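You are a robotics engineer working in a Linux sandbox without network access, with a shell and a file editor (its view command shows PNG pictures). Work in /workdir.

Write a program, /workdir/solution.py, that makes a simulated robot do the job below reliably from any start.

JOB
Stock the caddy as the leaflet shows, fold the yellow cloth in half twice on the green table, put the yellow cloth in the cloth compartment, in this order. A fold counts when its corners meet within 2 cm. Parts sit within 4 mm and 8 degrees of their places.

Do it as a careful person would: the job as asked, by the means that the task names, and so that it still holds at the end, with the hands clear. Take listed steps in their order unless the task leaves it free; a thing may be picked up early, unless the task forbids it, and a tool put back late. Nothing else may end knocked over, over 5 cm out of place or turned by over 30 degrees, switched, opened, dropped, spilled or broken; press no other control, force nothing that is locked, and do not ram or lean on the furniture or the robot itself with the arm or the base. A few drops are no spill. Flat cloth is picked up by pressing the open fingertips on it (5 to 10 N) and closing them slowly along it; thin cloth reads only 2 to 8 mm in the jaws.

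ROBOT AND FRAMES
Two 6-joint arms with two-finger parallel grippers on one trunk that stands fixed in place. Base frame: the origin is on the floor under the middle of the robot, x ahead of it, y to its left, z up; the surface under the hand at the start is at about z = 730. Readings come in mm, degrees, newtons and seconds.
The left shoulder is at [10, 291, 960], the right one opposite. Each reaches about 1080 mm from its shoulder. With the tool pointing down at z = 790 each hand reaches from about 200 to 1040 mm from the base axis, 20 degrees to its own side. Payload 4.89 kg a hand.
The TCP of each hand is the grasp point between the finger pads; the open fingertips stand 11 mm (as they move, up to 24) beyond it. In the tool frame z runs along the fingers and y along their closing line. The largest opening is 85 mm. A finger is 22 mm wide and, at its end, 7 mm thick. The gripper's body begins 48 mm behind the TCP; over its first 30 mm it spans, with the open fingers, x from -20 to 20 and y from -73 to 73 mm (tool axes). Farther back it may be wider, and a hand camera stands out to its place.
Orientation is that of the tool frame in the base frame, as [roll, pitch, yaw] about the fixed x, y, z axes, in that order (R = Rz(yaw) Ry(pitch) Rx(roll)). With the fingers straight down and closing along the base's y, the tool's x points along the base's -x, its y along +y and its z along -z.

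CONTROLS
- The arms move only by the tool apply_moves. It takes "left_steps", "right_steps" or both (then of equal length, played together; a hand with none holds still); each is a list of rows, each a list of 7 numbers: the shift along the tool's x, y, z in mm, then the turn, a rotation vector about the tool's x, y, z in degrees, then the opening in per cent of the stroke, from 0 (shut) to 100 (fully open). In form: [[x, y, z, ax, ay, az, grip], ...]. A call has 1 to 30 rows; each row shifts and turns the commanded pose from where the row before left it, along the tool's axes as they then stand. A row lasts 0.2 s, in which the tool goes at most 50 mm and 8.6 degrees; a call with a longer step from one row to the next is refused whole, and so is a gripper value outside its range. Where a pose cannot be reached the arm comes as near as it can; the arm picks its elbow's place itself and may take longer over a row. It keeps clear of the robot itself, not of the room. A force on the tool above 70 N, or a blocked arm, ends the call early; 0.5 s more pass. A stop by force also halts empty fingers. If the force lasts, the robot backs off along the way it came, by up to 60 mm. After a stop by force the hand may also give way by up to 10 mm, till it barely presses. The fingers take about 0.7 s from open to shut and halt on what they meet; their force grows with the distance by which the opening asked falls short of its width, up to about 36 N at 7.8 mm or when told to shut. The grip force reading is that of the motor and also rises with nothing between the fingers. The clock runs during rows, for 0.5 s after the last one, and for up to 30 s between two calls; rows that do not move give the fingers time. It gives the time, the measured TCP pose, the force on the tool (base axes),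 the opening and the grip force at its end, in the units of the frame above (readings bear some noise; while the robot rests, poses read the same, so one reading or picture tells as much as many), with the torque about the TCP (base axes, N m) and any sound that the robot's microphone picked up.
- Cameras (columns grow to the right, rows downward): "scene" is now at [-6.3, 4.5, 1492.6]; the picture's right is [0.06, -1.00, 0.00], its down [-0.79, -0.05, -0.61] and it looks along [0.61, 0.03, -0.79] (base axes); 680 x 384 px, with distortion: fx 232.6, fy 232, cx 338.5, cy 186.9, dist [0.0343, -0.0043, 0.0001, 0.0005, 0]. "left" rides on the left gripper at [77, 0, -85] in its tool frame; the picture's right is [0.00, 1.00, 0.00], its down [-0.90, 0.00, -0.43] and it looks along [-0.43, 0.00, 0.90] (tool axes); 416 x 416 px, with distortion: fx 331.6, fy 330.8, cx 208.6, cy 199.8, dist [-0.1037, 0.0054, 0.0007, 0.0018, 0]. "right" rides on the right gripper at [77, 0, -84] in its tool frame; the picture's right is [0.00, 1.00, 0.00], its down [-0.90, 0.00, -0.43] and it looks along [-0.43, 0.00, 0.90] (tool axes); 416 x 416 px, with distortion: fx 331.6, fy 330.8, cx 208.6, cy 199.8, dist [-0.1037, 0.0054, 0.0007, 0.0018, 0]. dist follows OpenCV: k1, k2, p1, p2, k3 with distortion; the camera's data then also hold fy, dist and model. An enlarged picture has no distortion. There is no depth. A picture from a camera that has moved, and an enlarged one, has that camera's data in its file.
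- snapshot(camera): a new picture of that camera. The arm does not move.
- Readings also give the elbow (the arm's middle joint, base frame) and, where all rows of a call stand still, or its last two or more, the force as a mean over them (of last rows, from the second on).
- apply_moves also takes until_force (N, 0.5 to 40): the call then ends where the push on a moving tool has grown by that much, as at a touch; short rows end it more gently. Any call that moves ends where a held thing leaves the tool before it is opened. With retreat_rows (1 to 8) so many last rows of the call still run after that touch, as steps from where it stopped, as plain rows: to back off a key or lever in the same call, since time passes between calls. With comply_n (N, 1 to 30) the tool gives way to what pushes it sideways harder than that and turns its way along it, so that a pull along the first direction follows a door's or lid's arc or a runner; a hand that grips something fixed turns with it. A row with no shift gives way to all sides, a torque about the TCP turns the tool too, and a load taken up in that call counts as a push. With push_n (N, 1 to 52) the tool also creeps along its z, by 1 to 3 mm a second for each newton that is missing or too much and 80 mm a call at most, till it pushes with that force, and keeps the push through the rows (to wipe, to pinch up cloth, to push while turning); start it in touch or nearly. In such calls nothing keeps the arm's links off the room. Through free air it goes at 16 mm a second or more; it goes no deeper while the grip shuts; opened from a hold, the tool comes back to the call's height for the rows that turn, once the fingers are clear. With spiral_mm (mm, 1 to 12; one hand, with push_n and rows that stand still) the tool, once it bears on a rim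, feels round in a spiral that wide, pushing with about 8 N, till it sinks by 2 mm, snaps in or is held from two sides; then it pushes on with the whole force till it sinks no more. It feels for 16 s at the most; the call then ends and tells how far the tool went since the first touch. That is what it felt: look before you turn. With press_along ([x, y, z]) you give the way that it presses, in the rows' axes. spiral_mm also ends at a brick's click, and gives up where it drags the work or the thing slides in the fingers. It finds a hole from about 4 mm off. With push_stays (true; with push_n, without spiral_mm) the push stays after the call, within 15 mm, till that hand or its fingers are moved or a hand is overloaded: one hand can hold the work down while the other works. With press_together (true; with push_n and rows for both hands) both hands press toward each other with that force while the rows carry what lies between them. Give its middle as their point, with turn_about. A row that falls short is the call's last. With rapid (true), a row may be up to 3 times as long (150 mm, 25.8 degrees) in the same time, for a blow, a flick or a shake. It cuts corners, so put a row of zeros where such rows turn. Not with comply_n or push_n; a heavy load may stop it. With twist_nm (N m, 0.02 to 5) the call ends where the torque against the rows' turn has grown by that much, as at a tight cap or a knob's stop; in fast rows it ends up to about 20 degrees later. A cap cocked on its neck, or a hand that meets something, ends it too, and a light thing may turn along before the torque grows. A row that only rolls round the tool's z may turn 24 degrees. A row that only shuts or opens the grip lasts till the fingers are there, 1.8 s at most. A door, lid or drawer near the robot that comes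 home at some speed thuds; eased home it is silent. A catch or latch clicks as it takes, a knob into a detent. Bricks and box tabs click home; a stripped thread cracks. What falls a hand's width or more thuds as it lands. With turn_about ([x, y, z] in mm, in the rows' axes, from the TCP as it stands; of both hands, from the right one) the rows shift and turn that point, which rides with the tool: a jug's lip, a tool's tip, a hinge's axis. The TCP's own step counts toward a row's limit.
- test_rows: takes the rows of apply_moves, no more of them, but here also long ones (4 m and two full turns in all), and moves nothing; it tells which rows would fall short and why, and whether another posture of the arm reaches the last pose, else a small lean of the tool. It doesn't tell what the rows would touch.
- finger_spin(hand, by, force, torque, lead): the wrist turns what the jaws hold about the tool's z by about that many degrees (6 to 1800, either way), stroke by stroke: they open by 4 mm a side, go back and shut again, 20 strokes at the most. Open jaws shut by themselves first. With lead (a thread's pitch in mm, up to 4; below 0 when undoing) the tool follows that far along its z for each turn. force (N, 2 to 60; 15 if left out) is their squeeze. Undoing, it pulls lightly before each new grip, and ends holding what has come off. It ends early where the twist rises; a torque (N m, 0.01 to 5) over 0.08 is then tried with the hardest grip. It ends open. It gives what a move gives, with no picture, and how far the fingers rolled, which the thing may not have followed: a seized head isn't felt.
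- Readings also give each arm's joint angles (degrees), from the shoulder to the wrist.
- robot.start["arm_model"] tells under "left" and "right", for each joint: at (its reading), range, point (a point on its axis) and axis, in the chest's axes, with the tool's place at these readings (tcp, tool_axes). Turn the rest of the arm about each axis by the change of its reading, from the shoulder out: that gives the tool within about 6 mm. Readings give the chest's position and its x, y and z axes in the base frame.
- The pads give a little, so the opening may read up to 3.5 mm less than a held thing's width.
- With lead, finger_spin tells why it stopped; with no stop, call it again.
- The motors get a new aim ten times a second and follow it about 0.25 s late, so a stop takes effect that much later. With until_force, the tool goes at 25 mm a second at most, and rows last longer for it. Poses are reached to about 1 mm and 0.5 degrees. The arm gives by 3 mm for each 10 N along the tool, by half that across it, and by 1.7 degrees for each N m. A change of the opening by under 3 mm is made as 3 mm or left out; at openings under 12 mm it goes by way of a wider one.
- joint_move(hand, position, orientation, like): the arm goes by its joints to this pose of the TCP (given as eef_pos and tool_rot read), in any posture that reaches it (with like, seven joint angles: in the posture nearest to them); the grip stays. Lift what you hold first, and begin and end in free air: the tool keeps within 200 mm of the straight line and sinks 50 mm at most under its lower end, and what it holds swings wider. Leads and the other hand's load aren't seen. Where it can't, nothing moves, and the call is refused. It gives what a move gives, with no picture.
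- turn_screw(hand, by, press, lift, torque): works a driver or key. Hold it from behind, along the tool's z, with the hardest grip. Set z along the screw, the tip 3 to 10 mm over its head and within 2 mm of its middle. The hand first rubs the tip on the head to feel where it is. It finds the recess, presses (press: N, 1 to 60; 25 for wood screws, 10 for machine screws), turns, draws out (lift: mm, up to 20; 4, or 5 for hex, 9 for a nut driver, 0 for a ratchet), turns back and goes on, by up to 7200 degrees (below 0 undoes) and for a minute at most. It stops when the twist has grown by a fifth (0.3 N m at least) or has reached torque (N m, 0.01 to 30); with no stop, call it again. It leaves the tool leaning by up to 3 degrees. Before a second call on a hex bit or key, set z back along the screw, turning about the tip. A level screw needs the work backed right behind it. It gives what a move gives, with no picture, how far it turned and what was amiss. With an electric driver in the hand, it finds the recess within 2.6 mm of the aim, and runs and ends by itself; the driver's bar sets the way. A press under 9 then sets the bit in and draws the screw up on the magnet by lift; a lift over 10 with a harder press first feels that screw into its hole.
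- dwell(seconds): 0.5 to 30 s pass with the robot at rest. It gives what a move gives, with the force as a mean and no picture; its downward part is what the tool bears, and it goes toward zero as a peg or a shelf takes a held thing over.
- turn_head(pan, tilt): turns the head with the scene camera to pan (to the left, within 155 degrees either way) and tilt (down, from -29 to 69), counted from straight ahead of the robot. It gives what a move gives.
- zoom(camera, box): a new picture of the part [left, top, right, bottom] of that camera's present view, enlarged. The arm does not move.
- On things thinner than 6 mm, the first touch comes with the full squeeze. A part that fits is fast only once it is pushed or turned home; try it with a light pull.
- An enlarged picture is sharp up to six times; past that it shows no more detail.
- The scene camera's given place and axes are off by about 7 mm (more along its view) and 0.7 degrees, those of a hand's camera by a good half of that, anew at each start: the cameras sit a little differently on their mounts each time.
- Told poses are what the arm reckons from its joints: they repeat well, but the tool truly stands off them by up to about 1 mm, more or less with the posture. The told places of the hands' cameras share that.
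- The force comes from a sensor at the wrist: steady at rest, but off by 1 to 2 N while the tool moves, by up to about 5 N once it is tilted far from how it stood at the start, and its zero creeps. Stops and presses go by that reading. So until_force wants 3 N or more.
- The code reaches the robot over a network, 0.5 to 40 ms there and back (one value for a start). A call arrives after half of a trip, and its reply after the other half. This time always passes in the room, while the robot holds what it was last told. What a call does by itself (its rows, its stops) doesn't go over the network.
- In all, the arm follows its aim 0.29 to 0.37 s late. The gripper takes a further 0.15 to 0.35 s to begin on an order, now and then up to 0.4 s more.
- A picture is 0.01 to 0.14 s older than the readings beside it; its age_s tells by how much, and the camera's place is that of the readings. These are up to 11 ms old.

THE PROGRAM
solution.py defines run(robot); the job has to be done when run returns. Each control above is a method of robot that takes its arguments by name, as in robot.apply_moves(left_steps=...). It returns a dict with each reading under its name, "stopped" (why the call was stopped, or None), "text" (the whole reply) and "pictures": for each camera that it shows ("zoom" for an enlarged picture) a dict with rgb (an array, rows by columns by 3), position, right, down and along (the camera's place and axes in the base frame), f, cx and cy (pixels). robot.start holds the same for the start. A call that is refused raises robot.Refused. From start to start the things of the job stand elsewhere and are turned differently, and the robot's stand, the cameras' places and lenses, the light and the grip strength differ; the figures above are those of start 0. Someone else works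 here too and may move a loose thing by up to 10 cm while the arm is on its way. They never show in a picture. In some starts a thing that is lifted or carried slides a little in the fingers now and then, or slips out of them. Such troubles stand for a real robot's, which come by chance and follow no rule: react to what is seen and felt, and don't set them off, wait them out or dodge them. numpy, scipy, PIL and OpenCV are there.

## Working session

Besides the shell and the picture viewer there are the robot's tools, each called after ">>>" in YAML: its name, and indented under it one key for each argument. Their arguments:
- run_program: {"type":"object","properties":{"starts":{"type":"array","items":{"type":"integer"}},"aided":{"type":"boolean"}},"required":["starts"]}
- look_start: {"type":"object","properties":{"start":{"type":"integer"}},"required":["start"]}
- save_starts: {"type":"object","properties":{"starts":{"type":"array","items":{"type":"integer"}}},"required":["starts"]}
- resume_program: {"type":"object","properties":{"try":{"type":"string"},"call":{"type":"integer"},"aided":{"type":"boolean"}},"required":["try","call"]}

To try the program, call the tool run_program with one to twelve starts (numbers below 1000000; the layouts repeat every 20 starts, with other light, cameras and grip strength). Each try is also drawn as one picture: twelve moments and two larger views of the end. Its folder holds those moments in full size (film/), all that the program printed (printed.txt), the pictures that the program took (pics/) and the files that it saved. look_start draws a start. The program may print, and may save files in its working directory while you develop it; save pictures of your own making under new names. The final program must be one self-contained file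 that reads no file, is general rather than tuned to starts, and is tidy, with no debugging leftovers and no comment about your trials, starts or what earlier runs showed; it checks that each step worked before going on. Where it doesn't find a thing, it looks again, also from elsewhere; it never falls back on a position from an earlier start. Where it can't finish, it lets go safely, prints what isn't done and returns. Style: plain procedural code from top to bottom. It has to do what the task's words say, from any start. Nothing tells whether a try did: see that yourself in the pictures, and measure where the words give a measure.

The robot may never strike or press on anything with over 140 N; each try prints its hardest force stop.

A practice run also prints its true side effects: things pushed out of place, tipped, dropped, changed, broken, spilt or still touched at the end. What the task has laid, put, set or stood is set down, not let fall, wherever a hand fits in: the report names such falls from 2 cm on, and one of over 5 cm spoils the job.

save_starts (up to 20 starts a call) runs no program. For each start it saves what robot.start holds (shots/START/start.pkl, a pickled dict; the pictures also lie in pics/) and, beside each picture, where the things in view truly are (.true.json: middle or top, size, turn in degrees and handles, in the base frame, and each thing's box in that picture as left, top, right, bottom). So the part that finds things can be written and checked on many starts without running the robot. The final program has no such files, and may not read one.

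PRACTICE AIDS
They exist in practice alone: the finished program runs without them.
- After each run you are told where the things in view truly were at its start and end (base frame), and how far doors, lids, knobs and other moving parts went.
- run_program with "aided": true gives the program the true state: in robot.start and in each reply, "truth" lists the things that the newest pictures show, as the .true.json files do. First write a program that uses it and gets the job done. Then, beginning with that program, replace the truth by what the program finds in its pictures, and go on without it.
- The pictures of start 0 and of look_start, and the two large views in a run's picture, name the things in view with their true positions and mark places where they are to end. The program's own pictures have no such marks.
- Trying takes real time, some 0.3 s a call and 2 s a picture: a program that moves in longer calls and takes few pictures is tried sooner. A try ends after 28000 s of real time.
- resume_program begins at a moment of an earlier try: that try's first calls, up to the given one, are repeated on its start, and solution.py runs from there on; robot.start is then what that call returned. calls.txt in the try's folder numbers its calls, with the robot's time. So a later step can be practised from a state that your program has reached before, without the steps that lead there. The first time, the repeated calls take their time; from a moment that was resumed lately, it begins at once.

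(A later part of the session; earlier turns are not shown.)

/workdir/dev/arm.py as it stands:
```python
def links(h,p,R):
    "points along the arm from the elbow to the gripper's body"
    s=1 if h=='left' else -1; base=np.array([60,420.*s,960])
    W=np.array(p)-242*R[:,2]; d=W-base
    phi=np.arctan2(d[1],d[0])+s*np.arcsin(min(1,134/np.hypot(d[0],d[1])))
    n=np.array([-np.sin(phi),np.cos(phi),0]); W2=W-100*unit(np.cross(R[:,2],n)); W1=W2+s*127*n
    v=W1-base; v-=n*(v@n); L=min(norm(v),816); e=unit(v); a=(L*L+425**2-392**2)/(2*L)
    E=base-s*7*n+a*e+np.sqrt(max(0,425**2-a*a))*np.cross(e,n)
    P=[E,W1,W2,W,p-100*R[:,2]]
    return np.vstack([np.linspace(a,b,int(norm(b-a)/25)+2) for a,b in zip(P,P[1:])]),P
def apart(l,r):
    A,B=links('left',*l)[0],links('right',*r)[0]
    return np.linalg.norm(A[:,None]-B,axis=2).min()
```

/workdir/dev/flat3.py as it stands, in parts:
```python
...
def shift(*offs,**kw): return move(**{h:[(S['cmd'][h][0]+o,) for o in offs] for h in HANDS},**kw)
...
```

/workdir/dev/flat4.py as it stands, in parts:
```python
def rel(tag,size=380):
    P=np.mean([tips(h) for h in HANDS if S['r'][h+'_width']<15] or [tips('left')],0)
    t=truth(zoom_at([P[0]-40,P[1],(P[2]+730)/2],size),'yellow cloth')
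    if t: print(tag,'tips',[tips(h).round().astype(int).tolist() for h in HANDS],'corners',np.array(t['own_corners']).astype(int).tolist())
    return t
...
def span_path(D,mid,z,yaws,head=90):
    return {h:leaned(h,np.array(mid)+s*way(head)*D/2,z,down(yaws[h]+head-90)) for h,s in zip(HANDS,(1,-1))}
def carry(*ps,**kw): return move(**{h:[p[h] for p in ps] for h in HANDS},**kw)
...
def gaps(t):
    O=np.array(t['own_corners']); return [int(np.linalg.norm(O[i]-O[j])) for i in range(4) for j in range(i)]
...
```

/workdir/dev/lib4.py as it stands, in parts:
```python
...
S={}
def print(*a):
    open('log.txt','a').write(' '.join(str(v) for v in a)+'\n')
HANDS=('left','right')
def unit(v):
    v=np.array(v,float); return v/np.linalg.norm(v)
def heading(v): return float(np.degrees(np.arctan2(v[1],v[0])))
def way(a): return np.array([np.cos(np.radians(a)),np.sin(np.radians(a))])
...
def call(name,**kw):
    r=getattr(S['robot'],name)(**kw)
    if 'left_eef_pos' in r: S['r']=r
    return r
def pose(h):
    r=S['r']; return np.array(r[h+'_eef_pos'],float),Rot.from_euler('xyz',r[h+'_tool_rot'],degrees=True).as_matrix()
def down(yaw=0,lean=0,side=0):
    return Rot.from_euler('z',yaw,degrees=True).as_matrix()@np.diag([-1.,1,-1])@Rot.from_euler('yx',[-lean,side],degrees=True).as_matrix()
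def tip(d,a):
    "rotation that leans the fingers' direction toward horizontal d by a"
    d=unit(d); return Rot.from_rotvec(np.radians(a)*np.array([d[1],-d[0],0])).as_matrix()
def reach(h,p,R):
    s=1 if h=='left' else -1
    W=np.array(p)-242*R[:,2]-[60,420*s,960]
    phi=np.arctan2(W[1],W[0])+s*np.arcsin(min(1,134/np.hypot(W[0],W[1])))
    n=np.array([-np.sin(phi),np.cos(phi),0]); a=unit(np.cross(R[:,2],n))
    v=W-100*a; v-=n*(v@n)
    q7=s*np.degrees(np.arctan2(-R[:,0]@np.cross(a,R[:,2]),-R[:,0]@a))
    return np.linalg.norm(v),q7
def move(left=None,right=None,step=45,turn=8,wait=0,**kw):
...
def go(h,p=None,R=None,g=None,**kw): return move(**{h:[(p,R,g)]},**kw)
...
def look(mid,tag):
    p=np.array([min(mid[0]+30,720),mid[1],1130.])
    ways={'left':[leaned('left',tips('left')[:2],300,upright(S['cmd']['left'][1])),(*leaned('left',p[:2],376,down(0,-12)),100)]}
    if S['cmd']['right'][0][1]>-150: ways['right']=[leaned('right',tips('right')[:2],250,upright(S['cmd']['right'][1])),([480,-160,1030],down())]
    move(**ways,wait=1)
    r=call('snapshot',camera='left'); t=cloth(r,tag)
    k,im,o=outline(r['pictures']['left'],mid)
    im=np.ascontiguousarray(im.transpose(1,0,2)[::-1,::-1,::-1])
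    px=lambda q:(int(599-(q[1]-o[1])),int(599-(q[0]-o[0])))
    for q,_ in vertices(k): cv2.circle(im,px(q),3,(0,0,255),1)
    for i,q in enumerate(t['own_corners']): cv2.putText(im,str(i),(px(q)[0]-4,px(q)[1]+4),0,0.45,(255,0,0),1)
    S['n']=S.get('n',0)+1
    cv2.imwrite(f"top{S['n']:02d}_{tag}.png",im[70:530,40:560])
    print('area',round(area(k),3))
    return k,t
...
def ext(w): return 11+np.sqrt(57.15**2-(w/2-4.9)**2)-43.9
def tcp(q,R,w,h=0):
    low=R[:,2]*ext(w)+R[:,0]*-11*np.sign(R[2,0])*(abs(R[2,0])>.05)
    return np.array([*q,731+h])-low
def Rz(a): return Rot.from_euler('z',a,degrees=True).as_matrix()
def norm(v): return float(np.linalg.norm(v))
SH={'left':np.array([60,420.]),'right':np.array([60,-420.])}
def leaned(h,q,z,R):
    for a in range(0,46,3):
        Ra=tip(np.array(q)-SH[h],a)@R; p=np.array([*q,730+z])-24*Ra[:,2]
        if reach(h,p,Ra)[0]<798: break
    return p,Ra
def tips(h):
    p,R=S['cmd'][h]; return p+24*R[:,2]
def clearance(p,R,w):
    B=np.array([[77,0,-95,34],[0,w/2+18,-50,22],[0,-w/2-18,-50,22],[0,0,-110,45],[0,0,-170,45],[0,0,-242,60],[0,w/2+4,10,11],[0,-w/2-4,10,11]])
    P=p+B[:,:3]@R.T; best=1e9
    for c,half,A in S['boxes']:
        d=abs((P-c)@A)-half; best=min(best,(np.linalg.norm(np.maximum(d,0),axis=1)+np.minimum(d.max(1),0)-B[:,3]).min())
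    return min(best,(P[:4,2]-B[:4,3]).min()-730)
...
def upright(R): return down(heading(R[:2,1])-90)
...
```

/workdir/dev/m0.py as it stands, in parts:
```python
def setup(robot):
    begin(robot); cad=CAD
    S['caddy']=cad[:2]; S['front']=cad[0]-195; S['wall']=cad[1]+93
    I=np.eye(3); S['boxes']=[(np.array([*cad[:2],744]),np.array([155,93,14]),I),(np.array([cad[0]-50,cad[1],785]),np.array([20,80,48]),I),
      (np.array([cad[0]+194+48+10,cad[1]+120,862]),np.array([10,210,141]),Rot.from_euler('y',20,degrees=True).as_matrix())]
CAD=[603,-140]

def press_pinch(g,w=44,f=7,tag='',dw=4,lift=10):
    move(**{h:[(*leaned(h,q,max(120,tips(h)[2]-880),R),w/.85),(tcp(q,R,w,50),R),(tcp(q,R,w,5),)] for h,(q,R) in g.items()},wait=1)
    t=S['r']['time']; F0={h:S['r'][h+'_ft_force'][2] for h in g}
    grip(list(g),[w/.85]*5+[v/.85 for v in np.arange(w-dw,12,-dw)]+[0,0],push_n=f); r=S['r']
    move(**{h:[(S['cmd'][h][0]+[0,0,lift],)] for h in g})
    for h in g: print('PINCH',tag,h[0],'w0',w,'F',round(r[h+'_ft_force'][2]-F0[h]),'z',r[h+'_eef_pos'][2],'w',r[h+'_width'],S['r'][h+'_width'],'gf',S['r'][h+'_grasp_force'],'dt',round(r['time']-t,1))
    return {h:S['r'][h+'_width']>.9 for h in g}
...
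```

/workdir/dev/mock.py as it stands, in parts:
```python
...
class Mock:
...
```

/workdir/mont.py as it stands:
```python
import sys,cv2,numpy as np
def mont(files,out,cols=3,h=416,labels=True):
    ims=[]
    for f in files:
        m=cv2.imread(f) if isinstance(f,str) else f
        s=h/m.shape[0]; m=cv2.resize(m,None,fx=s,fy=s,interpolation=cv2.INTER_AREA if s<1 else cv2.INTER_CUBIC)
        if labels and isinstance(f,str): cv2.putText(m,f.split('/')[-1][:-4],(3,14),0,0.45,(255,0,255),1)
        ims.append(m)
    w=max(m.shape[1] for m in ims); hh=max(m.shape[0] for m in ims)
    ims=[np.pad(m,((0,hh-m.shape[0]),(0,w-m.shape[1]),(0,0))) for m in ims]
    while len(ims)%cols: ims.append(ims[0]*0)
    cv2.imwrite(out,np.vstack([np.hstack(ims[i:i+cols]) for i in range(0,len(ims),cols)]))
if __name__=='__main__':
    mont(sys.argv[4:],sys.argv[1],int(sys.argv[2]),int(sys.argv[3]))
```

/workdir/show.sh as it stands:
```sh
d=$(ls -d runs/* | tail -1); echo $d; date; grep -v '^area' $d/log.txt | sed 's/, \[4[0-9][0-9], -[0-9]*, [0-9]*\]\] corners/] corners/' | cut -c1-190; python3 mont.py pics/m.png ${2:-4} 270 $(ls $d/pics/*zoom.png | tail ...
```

View /workdir/pics/m.png

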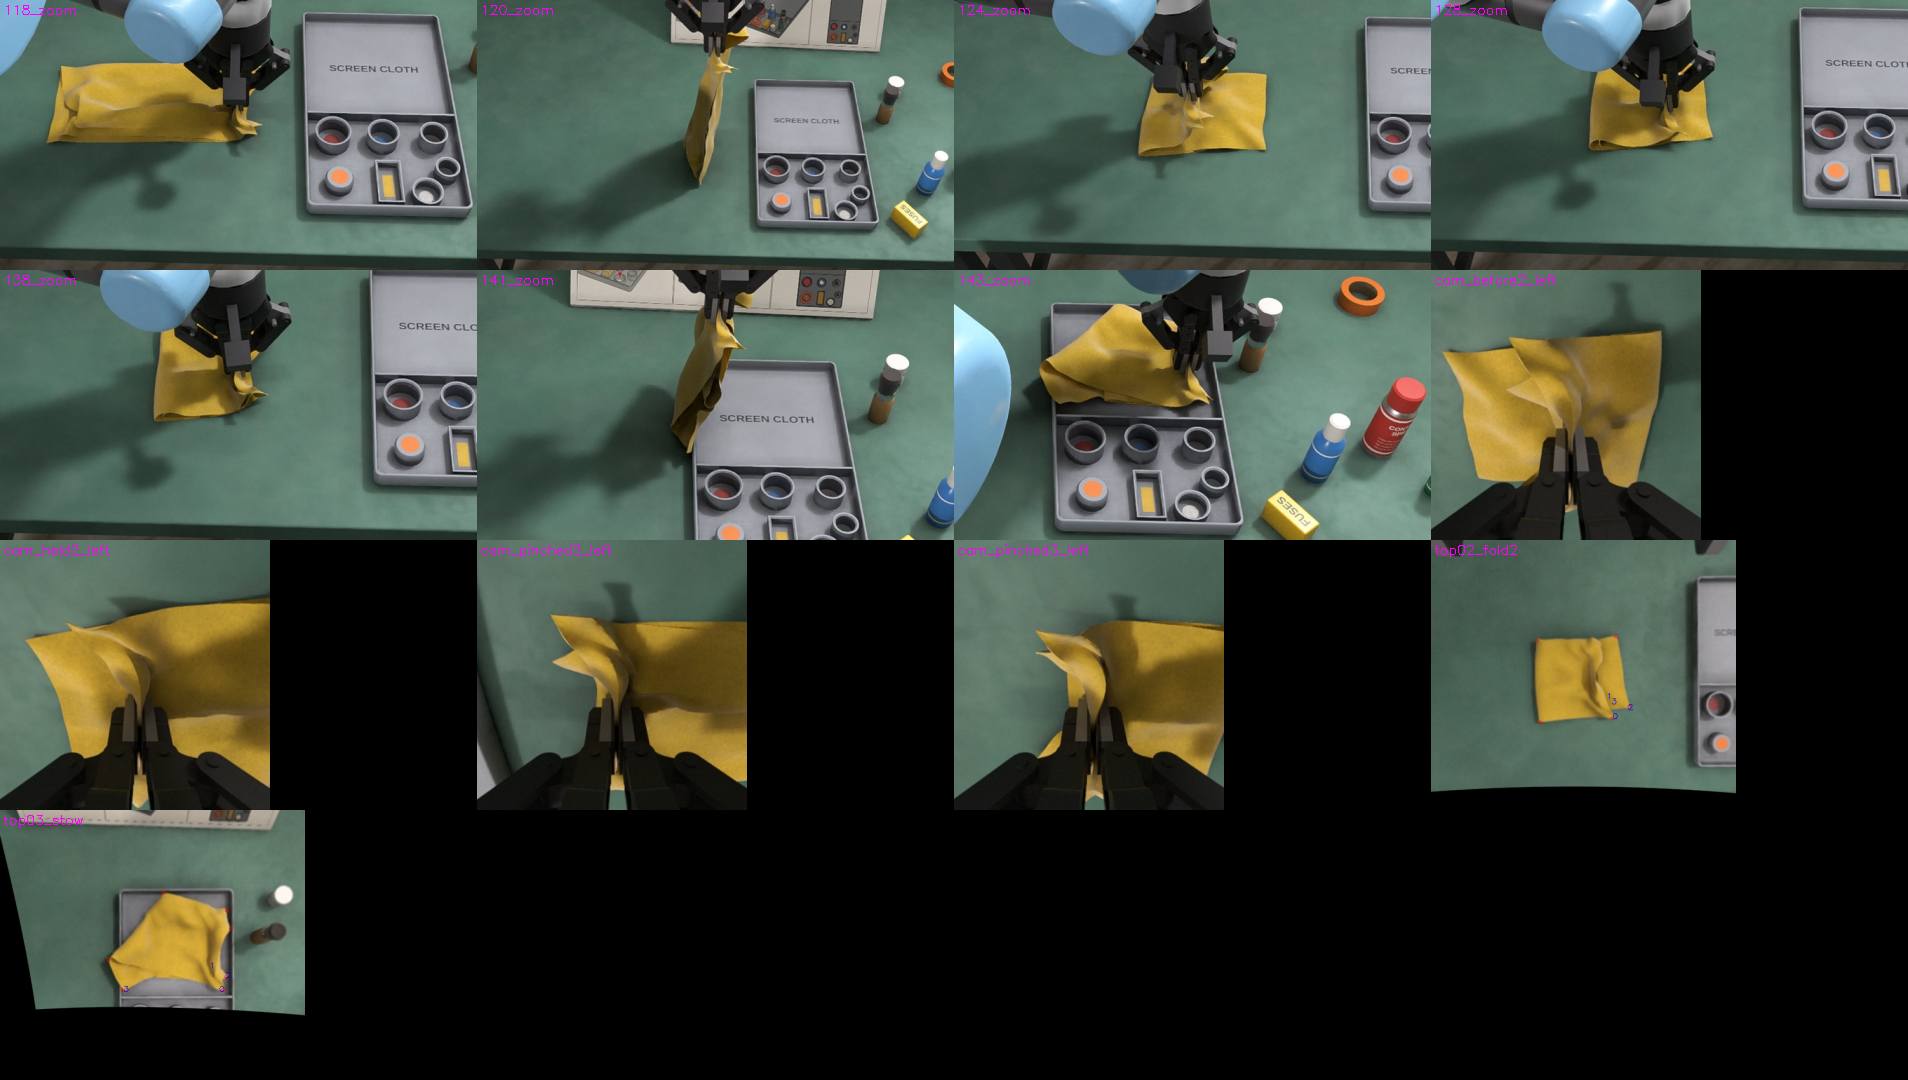

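```bash
cd /workdir; grep -n 'snapshot' runs/009_start7/calls.txt | head -8 | tr '\n' ';'; python3 - <<'E'
s=open('dev/m0.py').read()
s=s[:s.index('def press_pinch')]+'''
def press_rows(hs,widths,shift,f):
    n=len(widths); rows={}
    for h in hs:
        R=S['cmd'][h][1]; d=R.T@np.array([*(shift[h] if shift else (0,0)),0.]); w0=S['grip'][h]*.85
        rows[h+'_steps']=[[0,0,0,0,0,0,w0/.85]]*4+[[*map(float,d*abs(b-a)/abs(widths[-1]-w0)),0,0,0,b/.85] for a,b in zip([w0]+widths,widths)]
        S['grip'][h]=widths[-1]/.85
    r=call('apply_moves',**rows,push_n=f)
    if r['stopped']: print('STOP press',r['stopped'][:100])
    for h in hs: S['cmd'][h]=pose(h)
    return r
def press_pinch(g,w=44,f=7,tag='',dw=4,lift=10,pull=None):
    move(**{h:[(*leaned(h,q,max(120,tips(h)[2]-880),R),w/.85),(tcp(q,R,w,50),R),(tcp(q,R,w,4),)] for h,(q,R) in g.items()},wait=1)
    t=S['r']['time']; F0={h:S['r'][h+'_ft_force'][2] for h in g}
    r=press_rows(list(g),[float(v) for v in np.arange(w-dw,11,-dw)]+[0,0],pull,f)
    move(**{h:[(S['cmd'][h][0]+[0,0,lift],)] for h in g})
    for h in g: print('PINCH',tag,h[0],'w0',w,'F',round(r[h+'_ft_force'][2]-F0[h]),'z',r[h+'_eef_pos'][2],'w',r[h+'_width'],S['r'][h+'_width'],'gf',S['r'][h+'_grasp_force'],'dt',round(r['time']-t,1))
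    return {h:S['r'][h+'_width']>.9 for h in g}
def unpinch(hs,w,push=None,f=4):
    F0={h:S['r'][h+'_ft_force'][2] for h in hs}; t=S['r']['time']
    r=press_rows(hs,[float(v) for v in np.arange(12,w,4)]+[w,w],push,f)
    print('UNPINCH',[(round(r[h+'_ft_force'][2]-F0[h]),r[h+'_eef_pos'][2],r[h+'_width']) for h in hs],round(r['time']-t,1))
    move(**{h:[(S['cmd'][h][0]+[0,0,25],),leaned(h,tips(h)[:2],120,upright(S['cmd'][h][1]))] for h in hs})
def corners(t): return np.array(t['own_corners'],float)
def extremes(k):
    m=k.mean(0); return [k[np.argmax((k-m)@d)] for d in([-1,-1],[1,-1],[-1,1],[1,1])]
'''
open('dev/m0.py','w').write(s)
E
cat > dev/m3.py <<'E'
def fold1(k,t,dep=24,w=40,pull=9):
    O=corners(t); i=np.argsort(O[:,0]); tr=i[2:]; b,a=O[i[:2]][np.argsort(O[i[:2],1])][:,:2]
    v=unit(a-b); u=np.array([v[1],-v[0]]); head=heading(v); e=dep*.707
    g={'left':(a+(u-v)*e,down(head-90-45)),'right':(b+(u+v)*e,down(head-90+45))}
    press_pinch(g,w,tag='fold1',pull={'left':-v*pull,'right':v*pull}); rel('pinched',330)
    yaws={'left':-45,'right':45}; D=272-2*e-2*pull-6; x0=S['front']+10; y=S['wall']+187; P=lambda x,z:span_path(D,(x,y),z,yaws)
    carry(span_path(min(D,norm(a-b)-2*e-2*pull),(a+b)/2+u*e,110,yaws,head),P(x0,265),wait=1)
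    carry(P(x0+25,240),P(x0+90,195),P(x0+200,110),P(x0+260,90),step=28)
    carry(P(x0+200,85),P(x0+150,55),step=25,wait=1)
    t=rel('before',330); O=corners(t)[tr,:2]; b,a=O[np.argsort(O[:,1])]; head=heading(a-b); m=(a+b)/2+way(head-90)*e; v=way(head)
    carry(span_path(D,m+[25,0],28,yaws,head),span_path(D,m,5,yaws,head),step=20,wait=1)
    rel('held',330)
    unpinch(HANDS,w,{'left':v*(pull+3),'right':-v*(pull+3)}); rel('free',330)
def fold2(k,frac,w=44):
    a,b,_,_=extremes(k); v=unit(b-a); u=np.array([v[1],-v[0]]); q=a+(b-a)*frac-u*32
    O=corners(S['yellow cloth']); held=np.argsort(O[:,1])[:2]; tr=np.argsort(O[:,1])[2:]; off=Rz(-heading(v))[:2,:2]@(O[held,:2].mean(0)-q); print('off',off)
    R=down(heading(v)); press_pinch({'left':(q,R)},w,tag='fold2'); rel('pinched2',330)
    x,y=S['front']+170,S['wall']+70; P=lambda yy,z,xx=x,R=down():leaned('left',(xx,yy),z,R)
    move(left=[leaned('left',q,100,R),P(y,245)],wait=2)
    move(left=[P(y+25,220),P(y+90,180),P(y+200,100),P(y+260,85)],step=28)
    move(left=[P(y+200,80),P(y+150,55)],step=25,wait=1); t=rel('before2',330)
    e=corners(t)[tr,:2].mean(0)-off
    move(left=[P(e[1]+25,28,e[0]),P(e[1],8,e[0])],step=20,wait=1)
    rel('held2',330); unpinch(['left'],w+6)
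def stow(k,frac,w=48):
    a,b,_,_=extremes(k); v=unit(b-a); u=np.array([v[1],-v[0]]); q=a+(b-a)*frac-u*42
    R=down(heading(v)); press_pinch({'left':(q,R)},w,tag='stow'); rel('pinched3',300)
    cx,cy=S['caddy']; x=cx+66+(frac-.5)*135; P=lambda yy,z:leaned('left',(x,yy),z,down())
    move(left=[leaned('left',q,180,R),P(cy+75,180)],wait=2); rel('hang3',300)
    move(left=[P(cy+72,108),P(cy+50,85),P(cy-25,30),P(cy-38,14)],step=20); rel('held3',300)
    unpinch(['left'],w+6)
def run(robot):
    setup(robot); W=[600,140]
    k,t=look(W,'flat'); fold1(k,t)
    k,t=look(W,'fold1'); print('FOLD1',gaps(t)); go('right',[450,-400,1000],down()); fold2(k,.45)
    k,t=look(W,'fold2'); print('FOLD2',gaps(t))
    stow(k,.45)
    k,t=look([CAD[0]+66,CAD[1]+40],'stow'); print('STOW',gaps(t))
E
cat dev/lib4.py dev/flat4.py dev/m0.py dev/m3.py > solution.py
```

```text
2:2 1.9 s snapshot;13:13 24.1 s snapshot;27:27 49.0 s snapshot;46:46 85.0 s snapshot;60:60 108.9 s snapshot;75:75 129.0 s snapshot;76:76 129.0 s snapshot;79:79 130.7 s snapshot;
```

>>> resume_program:
  try: "runs/009_start7"
  call: 60
  aided: true

```text
start 7: the program ran to its end; ended at 196 s after 45 calls; force stops 0; side effects: none; picture: runs/013_start7/film.png
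truly, at the start (base frame, mm): contact spray can middle [567.0, -401.0, 778.0], turned -62.0 degrees; screen cleaner middle [529.0, -324.0, 775.0], turned 109.0 degrees; dusting brush middle [681.0, -279.0, 768.0], turned 154.0 degrees; solder dispenser middle [510.0, -444.0, 761.0], turned 134.0 degrees; heat paste middle [743.0, -307.0, 749.0], turned 160.0 degrees; orange tape roll middle [792.0, -434.0, 739.0], turned -178.0 degrees; fuse pack middle [460.0, -281.0, 745.0], turned -52.0 degrees; yellow cloth middle [634.0, 149.0, 748.0], its own corners [[541.0, 184.0, 736.0], [581.0, 135.0, 731.0], [693.0, 65.0, 731.0], [655.0, 209.0, 741.0]], 24% lying open; green table top [748.0, 27.0, 730.0], turned -90.0 degrees; cloth compartment top [669.0, -140.0, 736.0], turned -90.0 degrees; grey caddy middle [603.0, -140.0, 744.0], turned -90.0 degrees
truly, at the end (base frame, mm): contact spray can middle [567.0, -401.0, 778.0], turned -62.0 degrees; screen cleaner middle [529.0, -324.0, 775.0], turned 109.0 degrees; dusting brush middle [681.0, -279.0, 768.0], turned 154.0 degrees; solder dispenser middle [510.0, -444.0, 761.0], turned 134.0 degrees; heat paste middle [743.0, -307.0, 749.0], turned 160.0 degrees; orange tape roll middle [792.0, -434.0, 739.0], turned -178.0 degrees; fuse pack middle [460.0, -281.0, 745.0], turned -52.0 degrees; yellow cloth middle [662.0, -114.0, 748.0], its own corners [[621.0, -179.0, 743.0], [713.0, -163.0, 737.0], [601.0, -133.0, 737.0], [580.0, -61.0, 754.0]], 25% lying open; green table top [748.0, 27.0, 730.0], turned -90.0 degrees; cloth compartment top [669.0, -140.0, 736.0], turned -90.0 degrees; grey caddy middle [603.0, -140.0, 744.0], turned -90.0 degrees; leaflet middle [966.0, -95.0, 863.0], turned -92.0 degrees
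```

```bash
cd /workdir; sed -i 's# $d/cam\* # $(ls $d/cam* 2>/dev/null) #; s#tail -2)#tail -3)#' show.sh; bash show.sh 10
```

```text
runs/013_start7
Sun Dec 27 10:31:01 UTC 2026
flat cloth [568.0, 142.0, 734.0] [[438.0, 7.0, 731.0], [695.0, 8.0, 731.0], [698.0, 282.0, 736.0], [436.0, 269.0, 731.0]] 0.88 {'top_z': 747.0}
PINCH fold1 l w0 40 F 1 z 755.5 w 2.3 2.3 gf 5.3 dt 11.4
PINCH fold1 r w0 40 F 4 z 755.1 w 2.8 2.8 gf 7.2 dt 11.4
pinched tips [[454, 242, 742], [456, 33, 741]] corners [[439, 15, 740], [689, 6, 731], [697, 282, 735], [449, 247, 759]]
before tips [[568, 247, 785], [568, 33, 785]] corners [[550, 15, 785], [532, 6, 736], [513, 278, 731], [564, 250, 803]]
held tips [[532, 250, 735], [547, 36, 735]] corners [[530, 17, 736], [526, 4, 732], [509, 278, 731], [528, 253, 753]]
UNPINCH [(2, 754.6, 40.0), (1, 754.2, 40.0)] 3.2
free tips [[532, 261, 850], [547, 25, 850]] corners [[527, 8, 732], [522, 4, 732], [509, 280, 731], [524, 272, 743]]
fold1 cloth [583.0, 145.0, 734.0] [[527.0, 8.0, 732.0], [522.0, 4.0, 732.0], [509.0, 280.0, 731.0], [524.0, 272.0, 743.0]] 0.5 {'top_z': 751.0}
FOLD1 [6, 272, 276, 264, 268, 20]
off [-57.10316    -30.03999526]
PINCH fold2 l w0 44 F 6 z 755.8 w 8.1 6.9 gf 27.3 dt 4.6
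pinched2 tips [[579, 39, 742]] corners [[538, 5, 735], [539, 2, 732], [508, 266, 731], [524, 257, 743]]
before2 tips [[578, 173, 785]] corners [[542, 138, 775], [650, 132, 734], [553, 96, 731], [511, 93, 733]]
held2 tips [[589, 125, 738]] corners [[543, 95, 740], [652, 124, 744], [553, 96, 731], [511, 93, 732]]
UNPINCH [(3, 753.3, 50.8)] 4.9
fold2 cloth [585.0, 150.0, 738.0] [[546.0, 96.0, 741.0], [653.0, 129.0, 740.0], [553.0, 95.0, 731.0], [511.0, 93.0, 732.0]] 0.28 {'top_z': 767.0}
FOLD2 [111, 12, 106, 36, 146, 42]
PINCH stow l w0 48 F 6 z 757.5 w 7.6 2.3 gf 14.8 dt 6.4
pinched3 tips [[587, 105, 744]] corners [[563, 90, 760], [654, 110, 742], [549, 86, 731], [510, 92, 732]]
hang3 tips [[662, -65, 910]] corners [[635, -57, 926], [691, -109, 876], [596, -70, 856], [580, -44, 750]]
held3 tips [[662, -178, 744]] corners [[636, -179, 768], [710, -163, 736], [601, -131, 737], [580, -59, 754]]
UNPINCH [(-7, 760.7, 52.9)] 4.5
stow cloth [662.0, -114.0, 748.0] [[621.0, -179.0, 743.0], [713.0, -163.0, 737.0], [601.0, -133.0, 737.0], [580.0, -61.0, 754.0]] 0.25 {'top_z': 773.0}
STOW [93, 50, 115, 125, 168, 76]
```

View /workdir/pics/m.png

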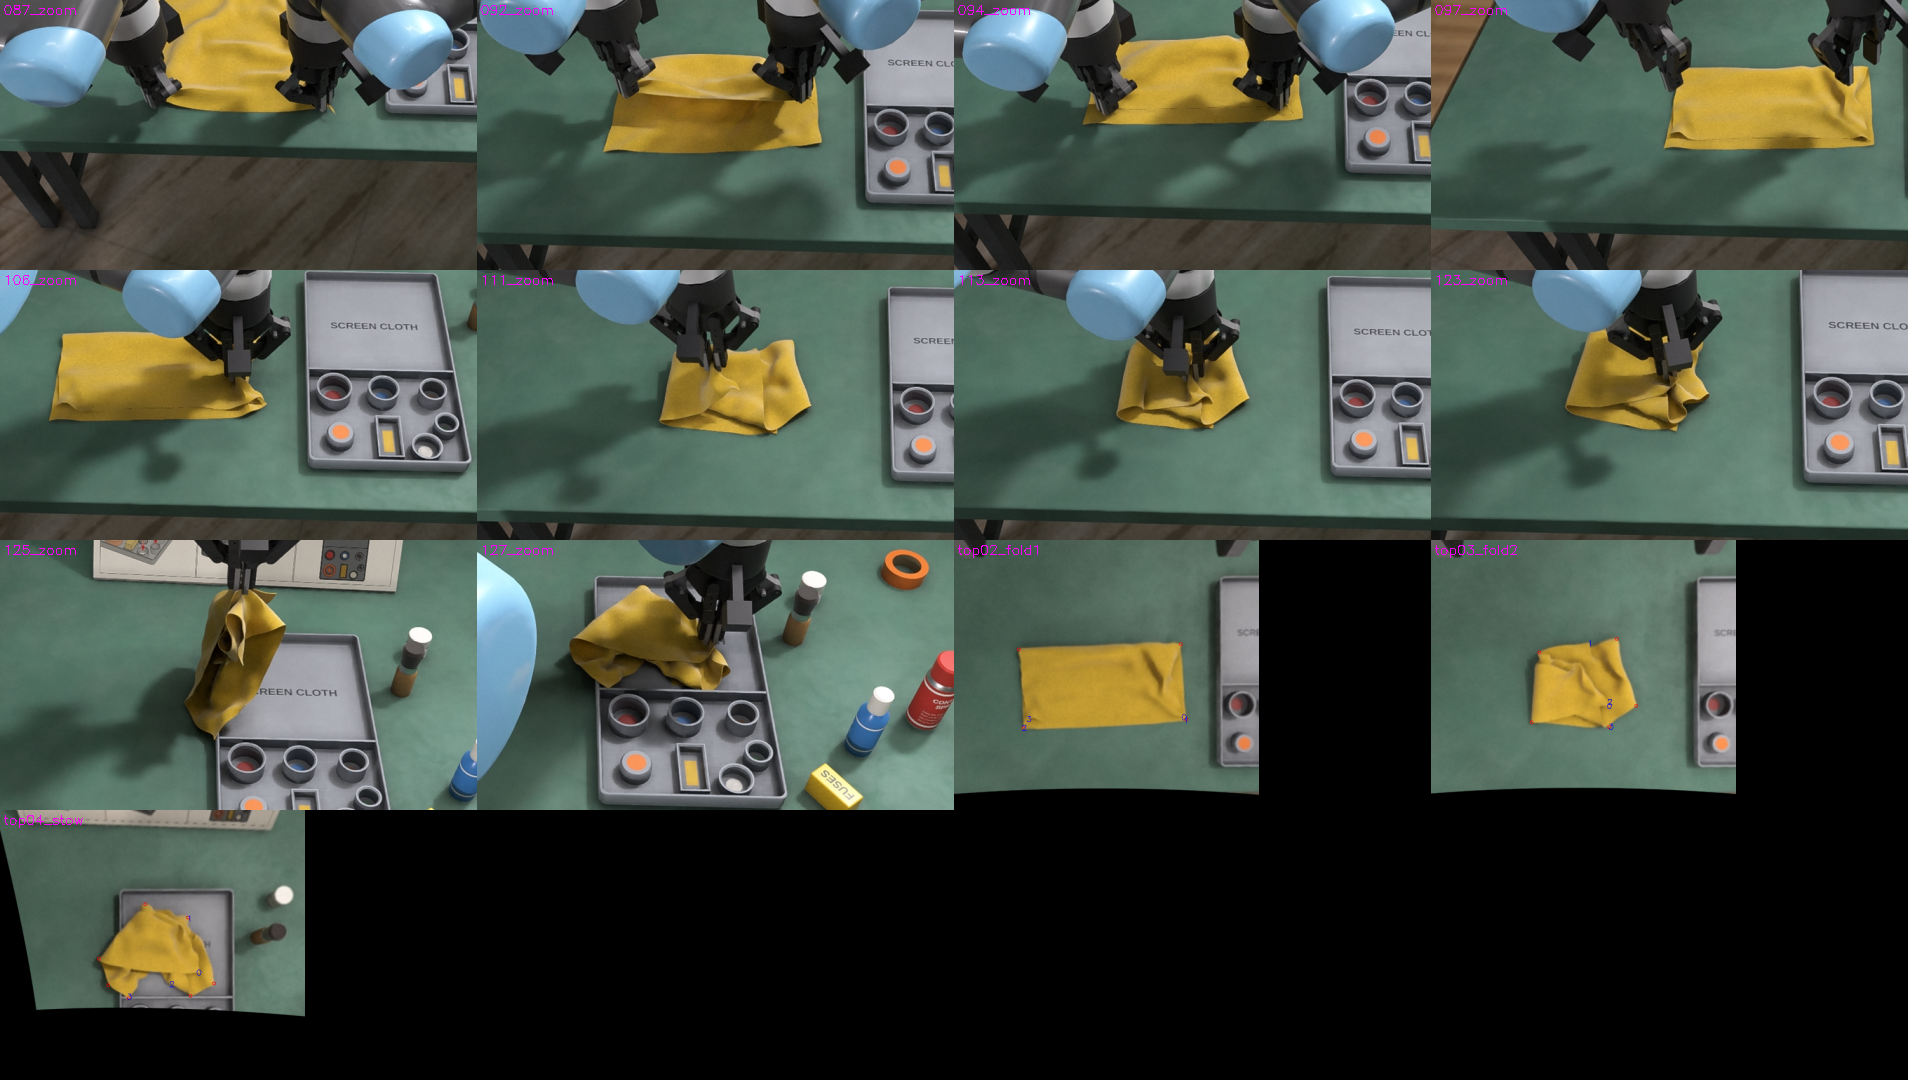

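```bash
cd /workdir; cat dev/arm.py > dev/m4.py; cat >> dev/m4.py <<'E'
def contact(R,w):
    "the lowest point of the fingertips, in tool axes"
    return np.array([-11*np.sign(R[2,0])*(abs(R[2,0])>.05),0,ext(w)])
def at(h,q,z,R,c):
    for a in range(0,46,3):
        Ra=tip(np.array(q)-SH[h],a)@R; p=np.array([*q,730+z])-Ra@c
        if reach(h,p,Ra)[0]<798: break
    return p,Ra
def press(hs,f):
    F0={h:S['r'][h+'_ft_force'][2] for h in hs}; F={h:0 for h in hs}
    for i in range(5):
        move(**{h:[(S['cmd'][h][0]-[0,0,(6 if i==0 else 3) if F[h]<1 else np.clip((f-F[h])/3.3,-6,4)],)] for h in hs},wait=1)
        F={h:S['r'][h+'_ft_force'][2]-F0[h] for h in hs}
        if all(abs(v-f)<max(1.5,f/4) for v in F.values()): break
    return F0,F
def slide(hs,w0,widths,shift):
    p={h:S['cmd'][h][0] for h in hs}; e=widths[-1]
    return move(**{h:[(p[h]+np.array([*shift[h],0])*(w-w0)/(e-w0)-S['cmd'][h][1][:,2]*(ext(w)-ext(w0))*.7,None,w/.85) for w in widths] for h in hs})
def pinch_pair(g,w,f,pull,tag):
    move(**{h:[(*at(h,q,max(130,tips(h)[2]-880),R,contact(R,w)),w/.85),at(h,q,50,R,contact(R,w)),at(h,q,6,R,contact(R,w))] for h,(q,R) in g.items()},wait=2)
    t=S['r']['time']; F0,F=press(list(g),f)
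    r=slide(list(g),w,[*np.arange(w-5,11,-5),0,0],pull)
    move(**{h:[(S['cmd'][h][0]+[0,0,14],)] for h in g})
    for h in g: print('PINCH',tag,h[0],'w0',w,'F',round(F[h]),round(r[h+'_ft_force'][2]-F0[h]),'z',r[h+'_eef_pos'][2],'w',r[h+'_width'],S['r'][h+'_width'],'gf',S['r'][h+'_grasp_force'],'dt',round(r['time']-t,1))
def unpinch(hs,w,push,f=4):
    t=S['r']['time']; F0,F=press(hs,f); r=slide(hs,0,[*np.arange(14,w,6),w,w],push)
    print('UNPINCH',[(round(F[h]),round(r[h+'_ft_force'][2]-F0[h])) for h in hs],round(r['time']-t,1))
    move(**{h:[(S['cmd'][h][0]+[0,0,25],),(S['cmd'][h][0]+[0,0,120],)] for h in hs})
def pair(G,mid,z,head,D=None):
    P={h:at(h,np.array(mid)+s*way(head)*(D or G['D'])/2,z,Rz(head)@G[h],contact(G[h],0)) for h,s in zip(HANDS,(1,-1))}
    a=apart(P['left'],P['right'])
    if a<135: print('CLOSE',round(a),mid,z,head)
    return P
def take(a,b,inner,dep,w,f,lean,flips,tag):
    "inner: +1 if the cloth lies to the right of the line from b to a"
    v=unit(a-b); head=heading(v); u=inner*np.array([v[1],-v[0]]); e=dep*.707; pull=w*.22; G={'D':norm(a-b)-2*e-2*pull}; g={}
    for h,q,s in(('left',a,1),('right',b,-1)):
        d=unit(u-s*v); R=tip(d,lean)@down(heading(d)+flips[h]); g[h]=(q+d*dep,R); G[h]=Rz(-head)@R
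        print(h,'reach',np.round(reach(h,tcp(g[h][0],R,w),R)),'clear',round(clearance(tcp(g[h][0],R,w),R,w)))
    pinch_pair(g,w,f,{'left':-v*pull,'right':v*pull},tag); rel(tag,330)
    G.update(e=e,pull=pull,w=w,head=head,mid=(a+b)/2+u*e,inner=inner); return G
def hang_fold(G,start,head,tr,tag):
    u=way(head-90)*G['inner']; P=lambda s,z:pair(G,start+u*s,z,head)
    carry(pair(G,G['mid'],110,G['head']),P(0,262),wait=1)
    carry(P(25,238),P(90,195),P(200,110),P(250,90),step=28)
    carry(P(200,85),P(150,55),step=25,wait=1)
    t=rel('before'+tag,330); O=corners(t)[tr,:2]
    if tag=='1': b,a=O[np.argsort(O[:,1])]; head=heading(a-b); m=(a+b)/2+way(head-90)*G['inner']*G['e']
    else: m=O.mean(0)+u*G['e']+way(head)*(G['D']/2+G['e']+G['pull'])
    carry(pair(G,m+u*25,28,head),pair(G,m,7,head),step=20,wait=2)
    rel('held'+tag,330); v=way(head)*G['pull']
    unpinch(HANDS,G['w'],{'left':v,'right':-v})
def run(robot):
    setup(robot); W=[600,140]
    k,t=look(W,'flat'); O=corners(t); i=np.argsort(O[:,0]); b,a=O[i[:2]][np.argsort(O[i[:2],1])][:,:2]
    G=take(a,b,1,28,44,6,0,{'left':0,'right':0},'pinch1'); G['D']=272-2*G['e']-2*G['pull']-3
    hang_fold(G,np.array([S['front']+10,S['wall']+215]),90,i[2:],'1')
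    k,t=look(W,'fold1'); print('FOLD1',gaps(t)); b,a,_,_=extremes(k)
    G=take(a,b,-1,28,40,8,24,{'left':180,'right':0},'pinch2')
    hang_fold(G,np.array([S['front']+150,S['wall']+70]),0,np.argsort(corners(t)[:,1])[2:],'2')
    k,t=look(W,'fold2'); print('FOLD2',gaps(t)); b,a,_,_=extremes(k)
    G=take(a,b,-1,30,42,10,24,{'left':180,'right':0},'pinch3')
    cx,cy=S['caddy']; P=lambda x,z:pair(G,(x,cy),z,90)
    carry(pair(G,G['mid'],250,G['head']),pair(G,(cx+66,cy+170),250,30),pair(G,(cx+66,cy+90),250,60),P(cx+66,250),P(cx+5,150),wait=1); rel('hang3',300)
    carry(P(cx+3,118),P(cx+25,95),P(cx+100,30),P(cx+116,16),step=20); rel('held3',300)
    move(**{h:[(None,None,30)] for h in HANDS},wait=2); shift([0,0,200])
    k,t=look([cx+66,cy+40],'stow'); print('STOW',gaps(t))
def shift(*offs,**kw): return move(**{h:[(S['cmd'][h][0]+o,) for o in offs] for h in HANDS},**kw)
E
python3 - <<'E'
s=open('/workdir/dev/lib4.py').read()
s=s.replace("""if S['cmd']['right'][0][1]>-150: ways['right']=[leaned('right',tips('right')[:2],250,upright(S['cmd']['right'][1])),([480,-160,1030],down())]""",
"""if S['cmd']['right'][0][1]>-350:
        move(right=[(S['cmd']['right'][0]+[-60,-60,max(0,1000-S['cmd']['right'][0][2])],),([480,-400,1030],down())],left=[(S['cmd']['left'][0]+[0,0,max(0,1000-S['cmd']['left'][0][2])],),(None,)])""")
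open('/workdir/dev/lib4.py','w').write(s)
E
cat dev/lib4.py dev/flat4.py dev/m0.py dev/m4.py > solution.py
cat > dev/mock2.py <<'E'
from mock import *
os.makedirs('/tmp/mock',exist_ok=True); os.chdir('/tmp/mock'); open('log.txt','w'); G={}; exec(open('/workdir/solution.py').read(),G)
m=Mock(7,sorted(glob.glob('/workdir/runs/009_start7/pics/*left.png'))[5:6]+[p for p in sorted(glob.glob('/workdir/runs/009_start7/pics/*left.png')) if p.split('/')[-1][:3] in sys.argv[1:]])
C=[[[438,7,731],[695,8,731],[698,282,731],[436,269,731]],[[543,14,731],[548,6,731],[542,278,731],[555,267,731]]]
T=[t for t in m.T if t['name']=='yellow cloth'][0]; T['own_corners']=C[0]
z=m.zoom
def zoom(**kw):
    T['own_corners']=[[548,6,731],[548,6,731],[542,278,731],[542,278,731]] if m.r['time']<55 else [[548,70,731]]*4; return z(**kw)
m.zoom=zoom
G['run'](m); print(open('log.txt').read())
E
ls runs/009_start7/pics/*left.png | tr '\n' ' '
```

```text
runs/009_start7/pics/000_left.png runs/009_start7/pics/002_left.png runs/009_start7/pics/017_left.png runs/009_start7/pics/035_left.png runs/009_start7/pics/059_left.png runs/009_start7/pics/077_left.png runs/009_start7/pics/095_left.png runs/009_start7/pics/099_left.png runs/009_start7/pics/106_left.png runs/009_start7/pics/113_left.png runs/009_start7/pics/121_left.png runs/009_start7/pics/124_left.png runs/009_start7/pics/130_left.png runs/009_start7/pics/145_left.png 
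```

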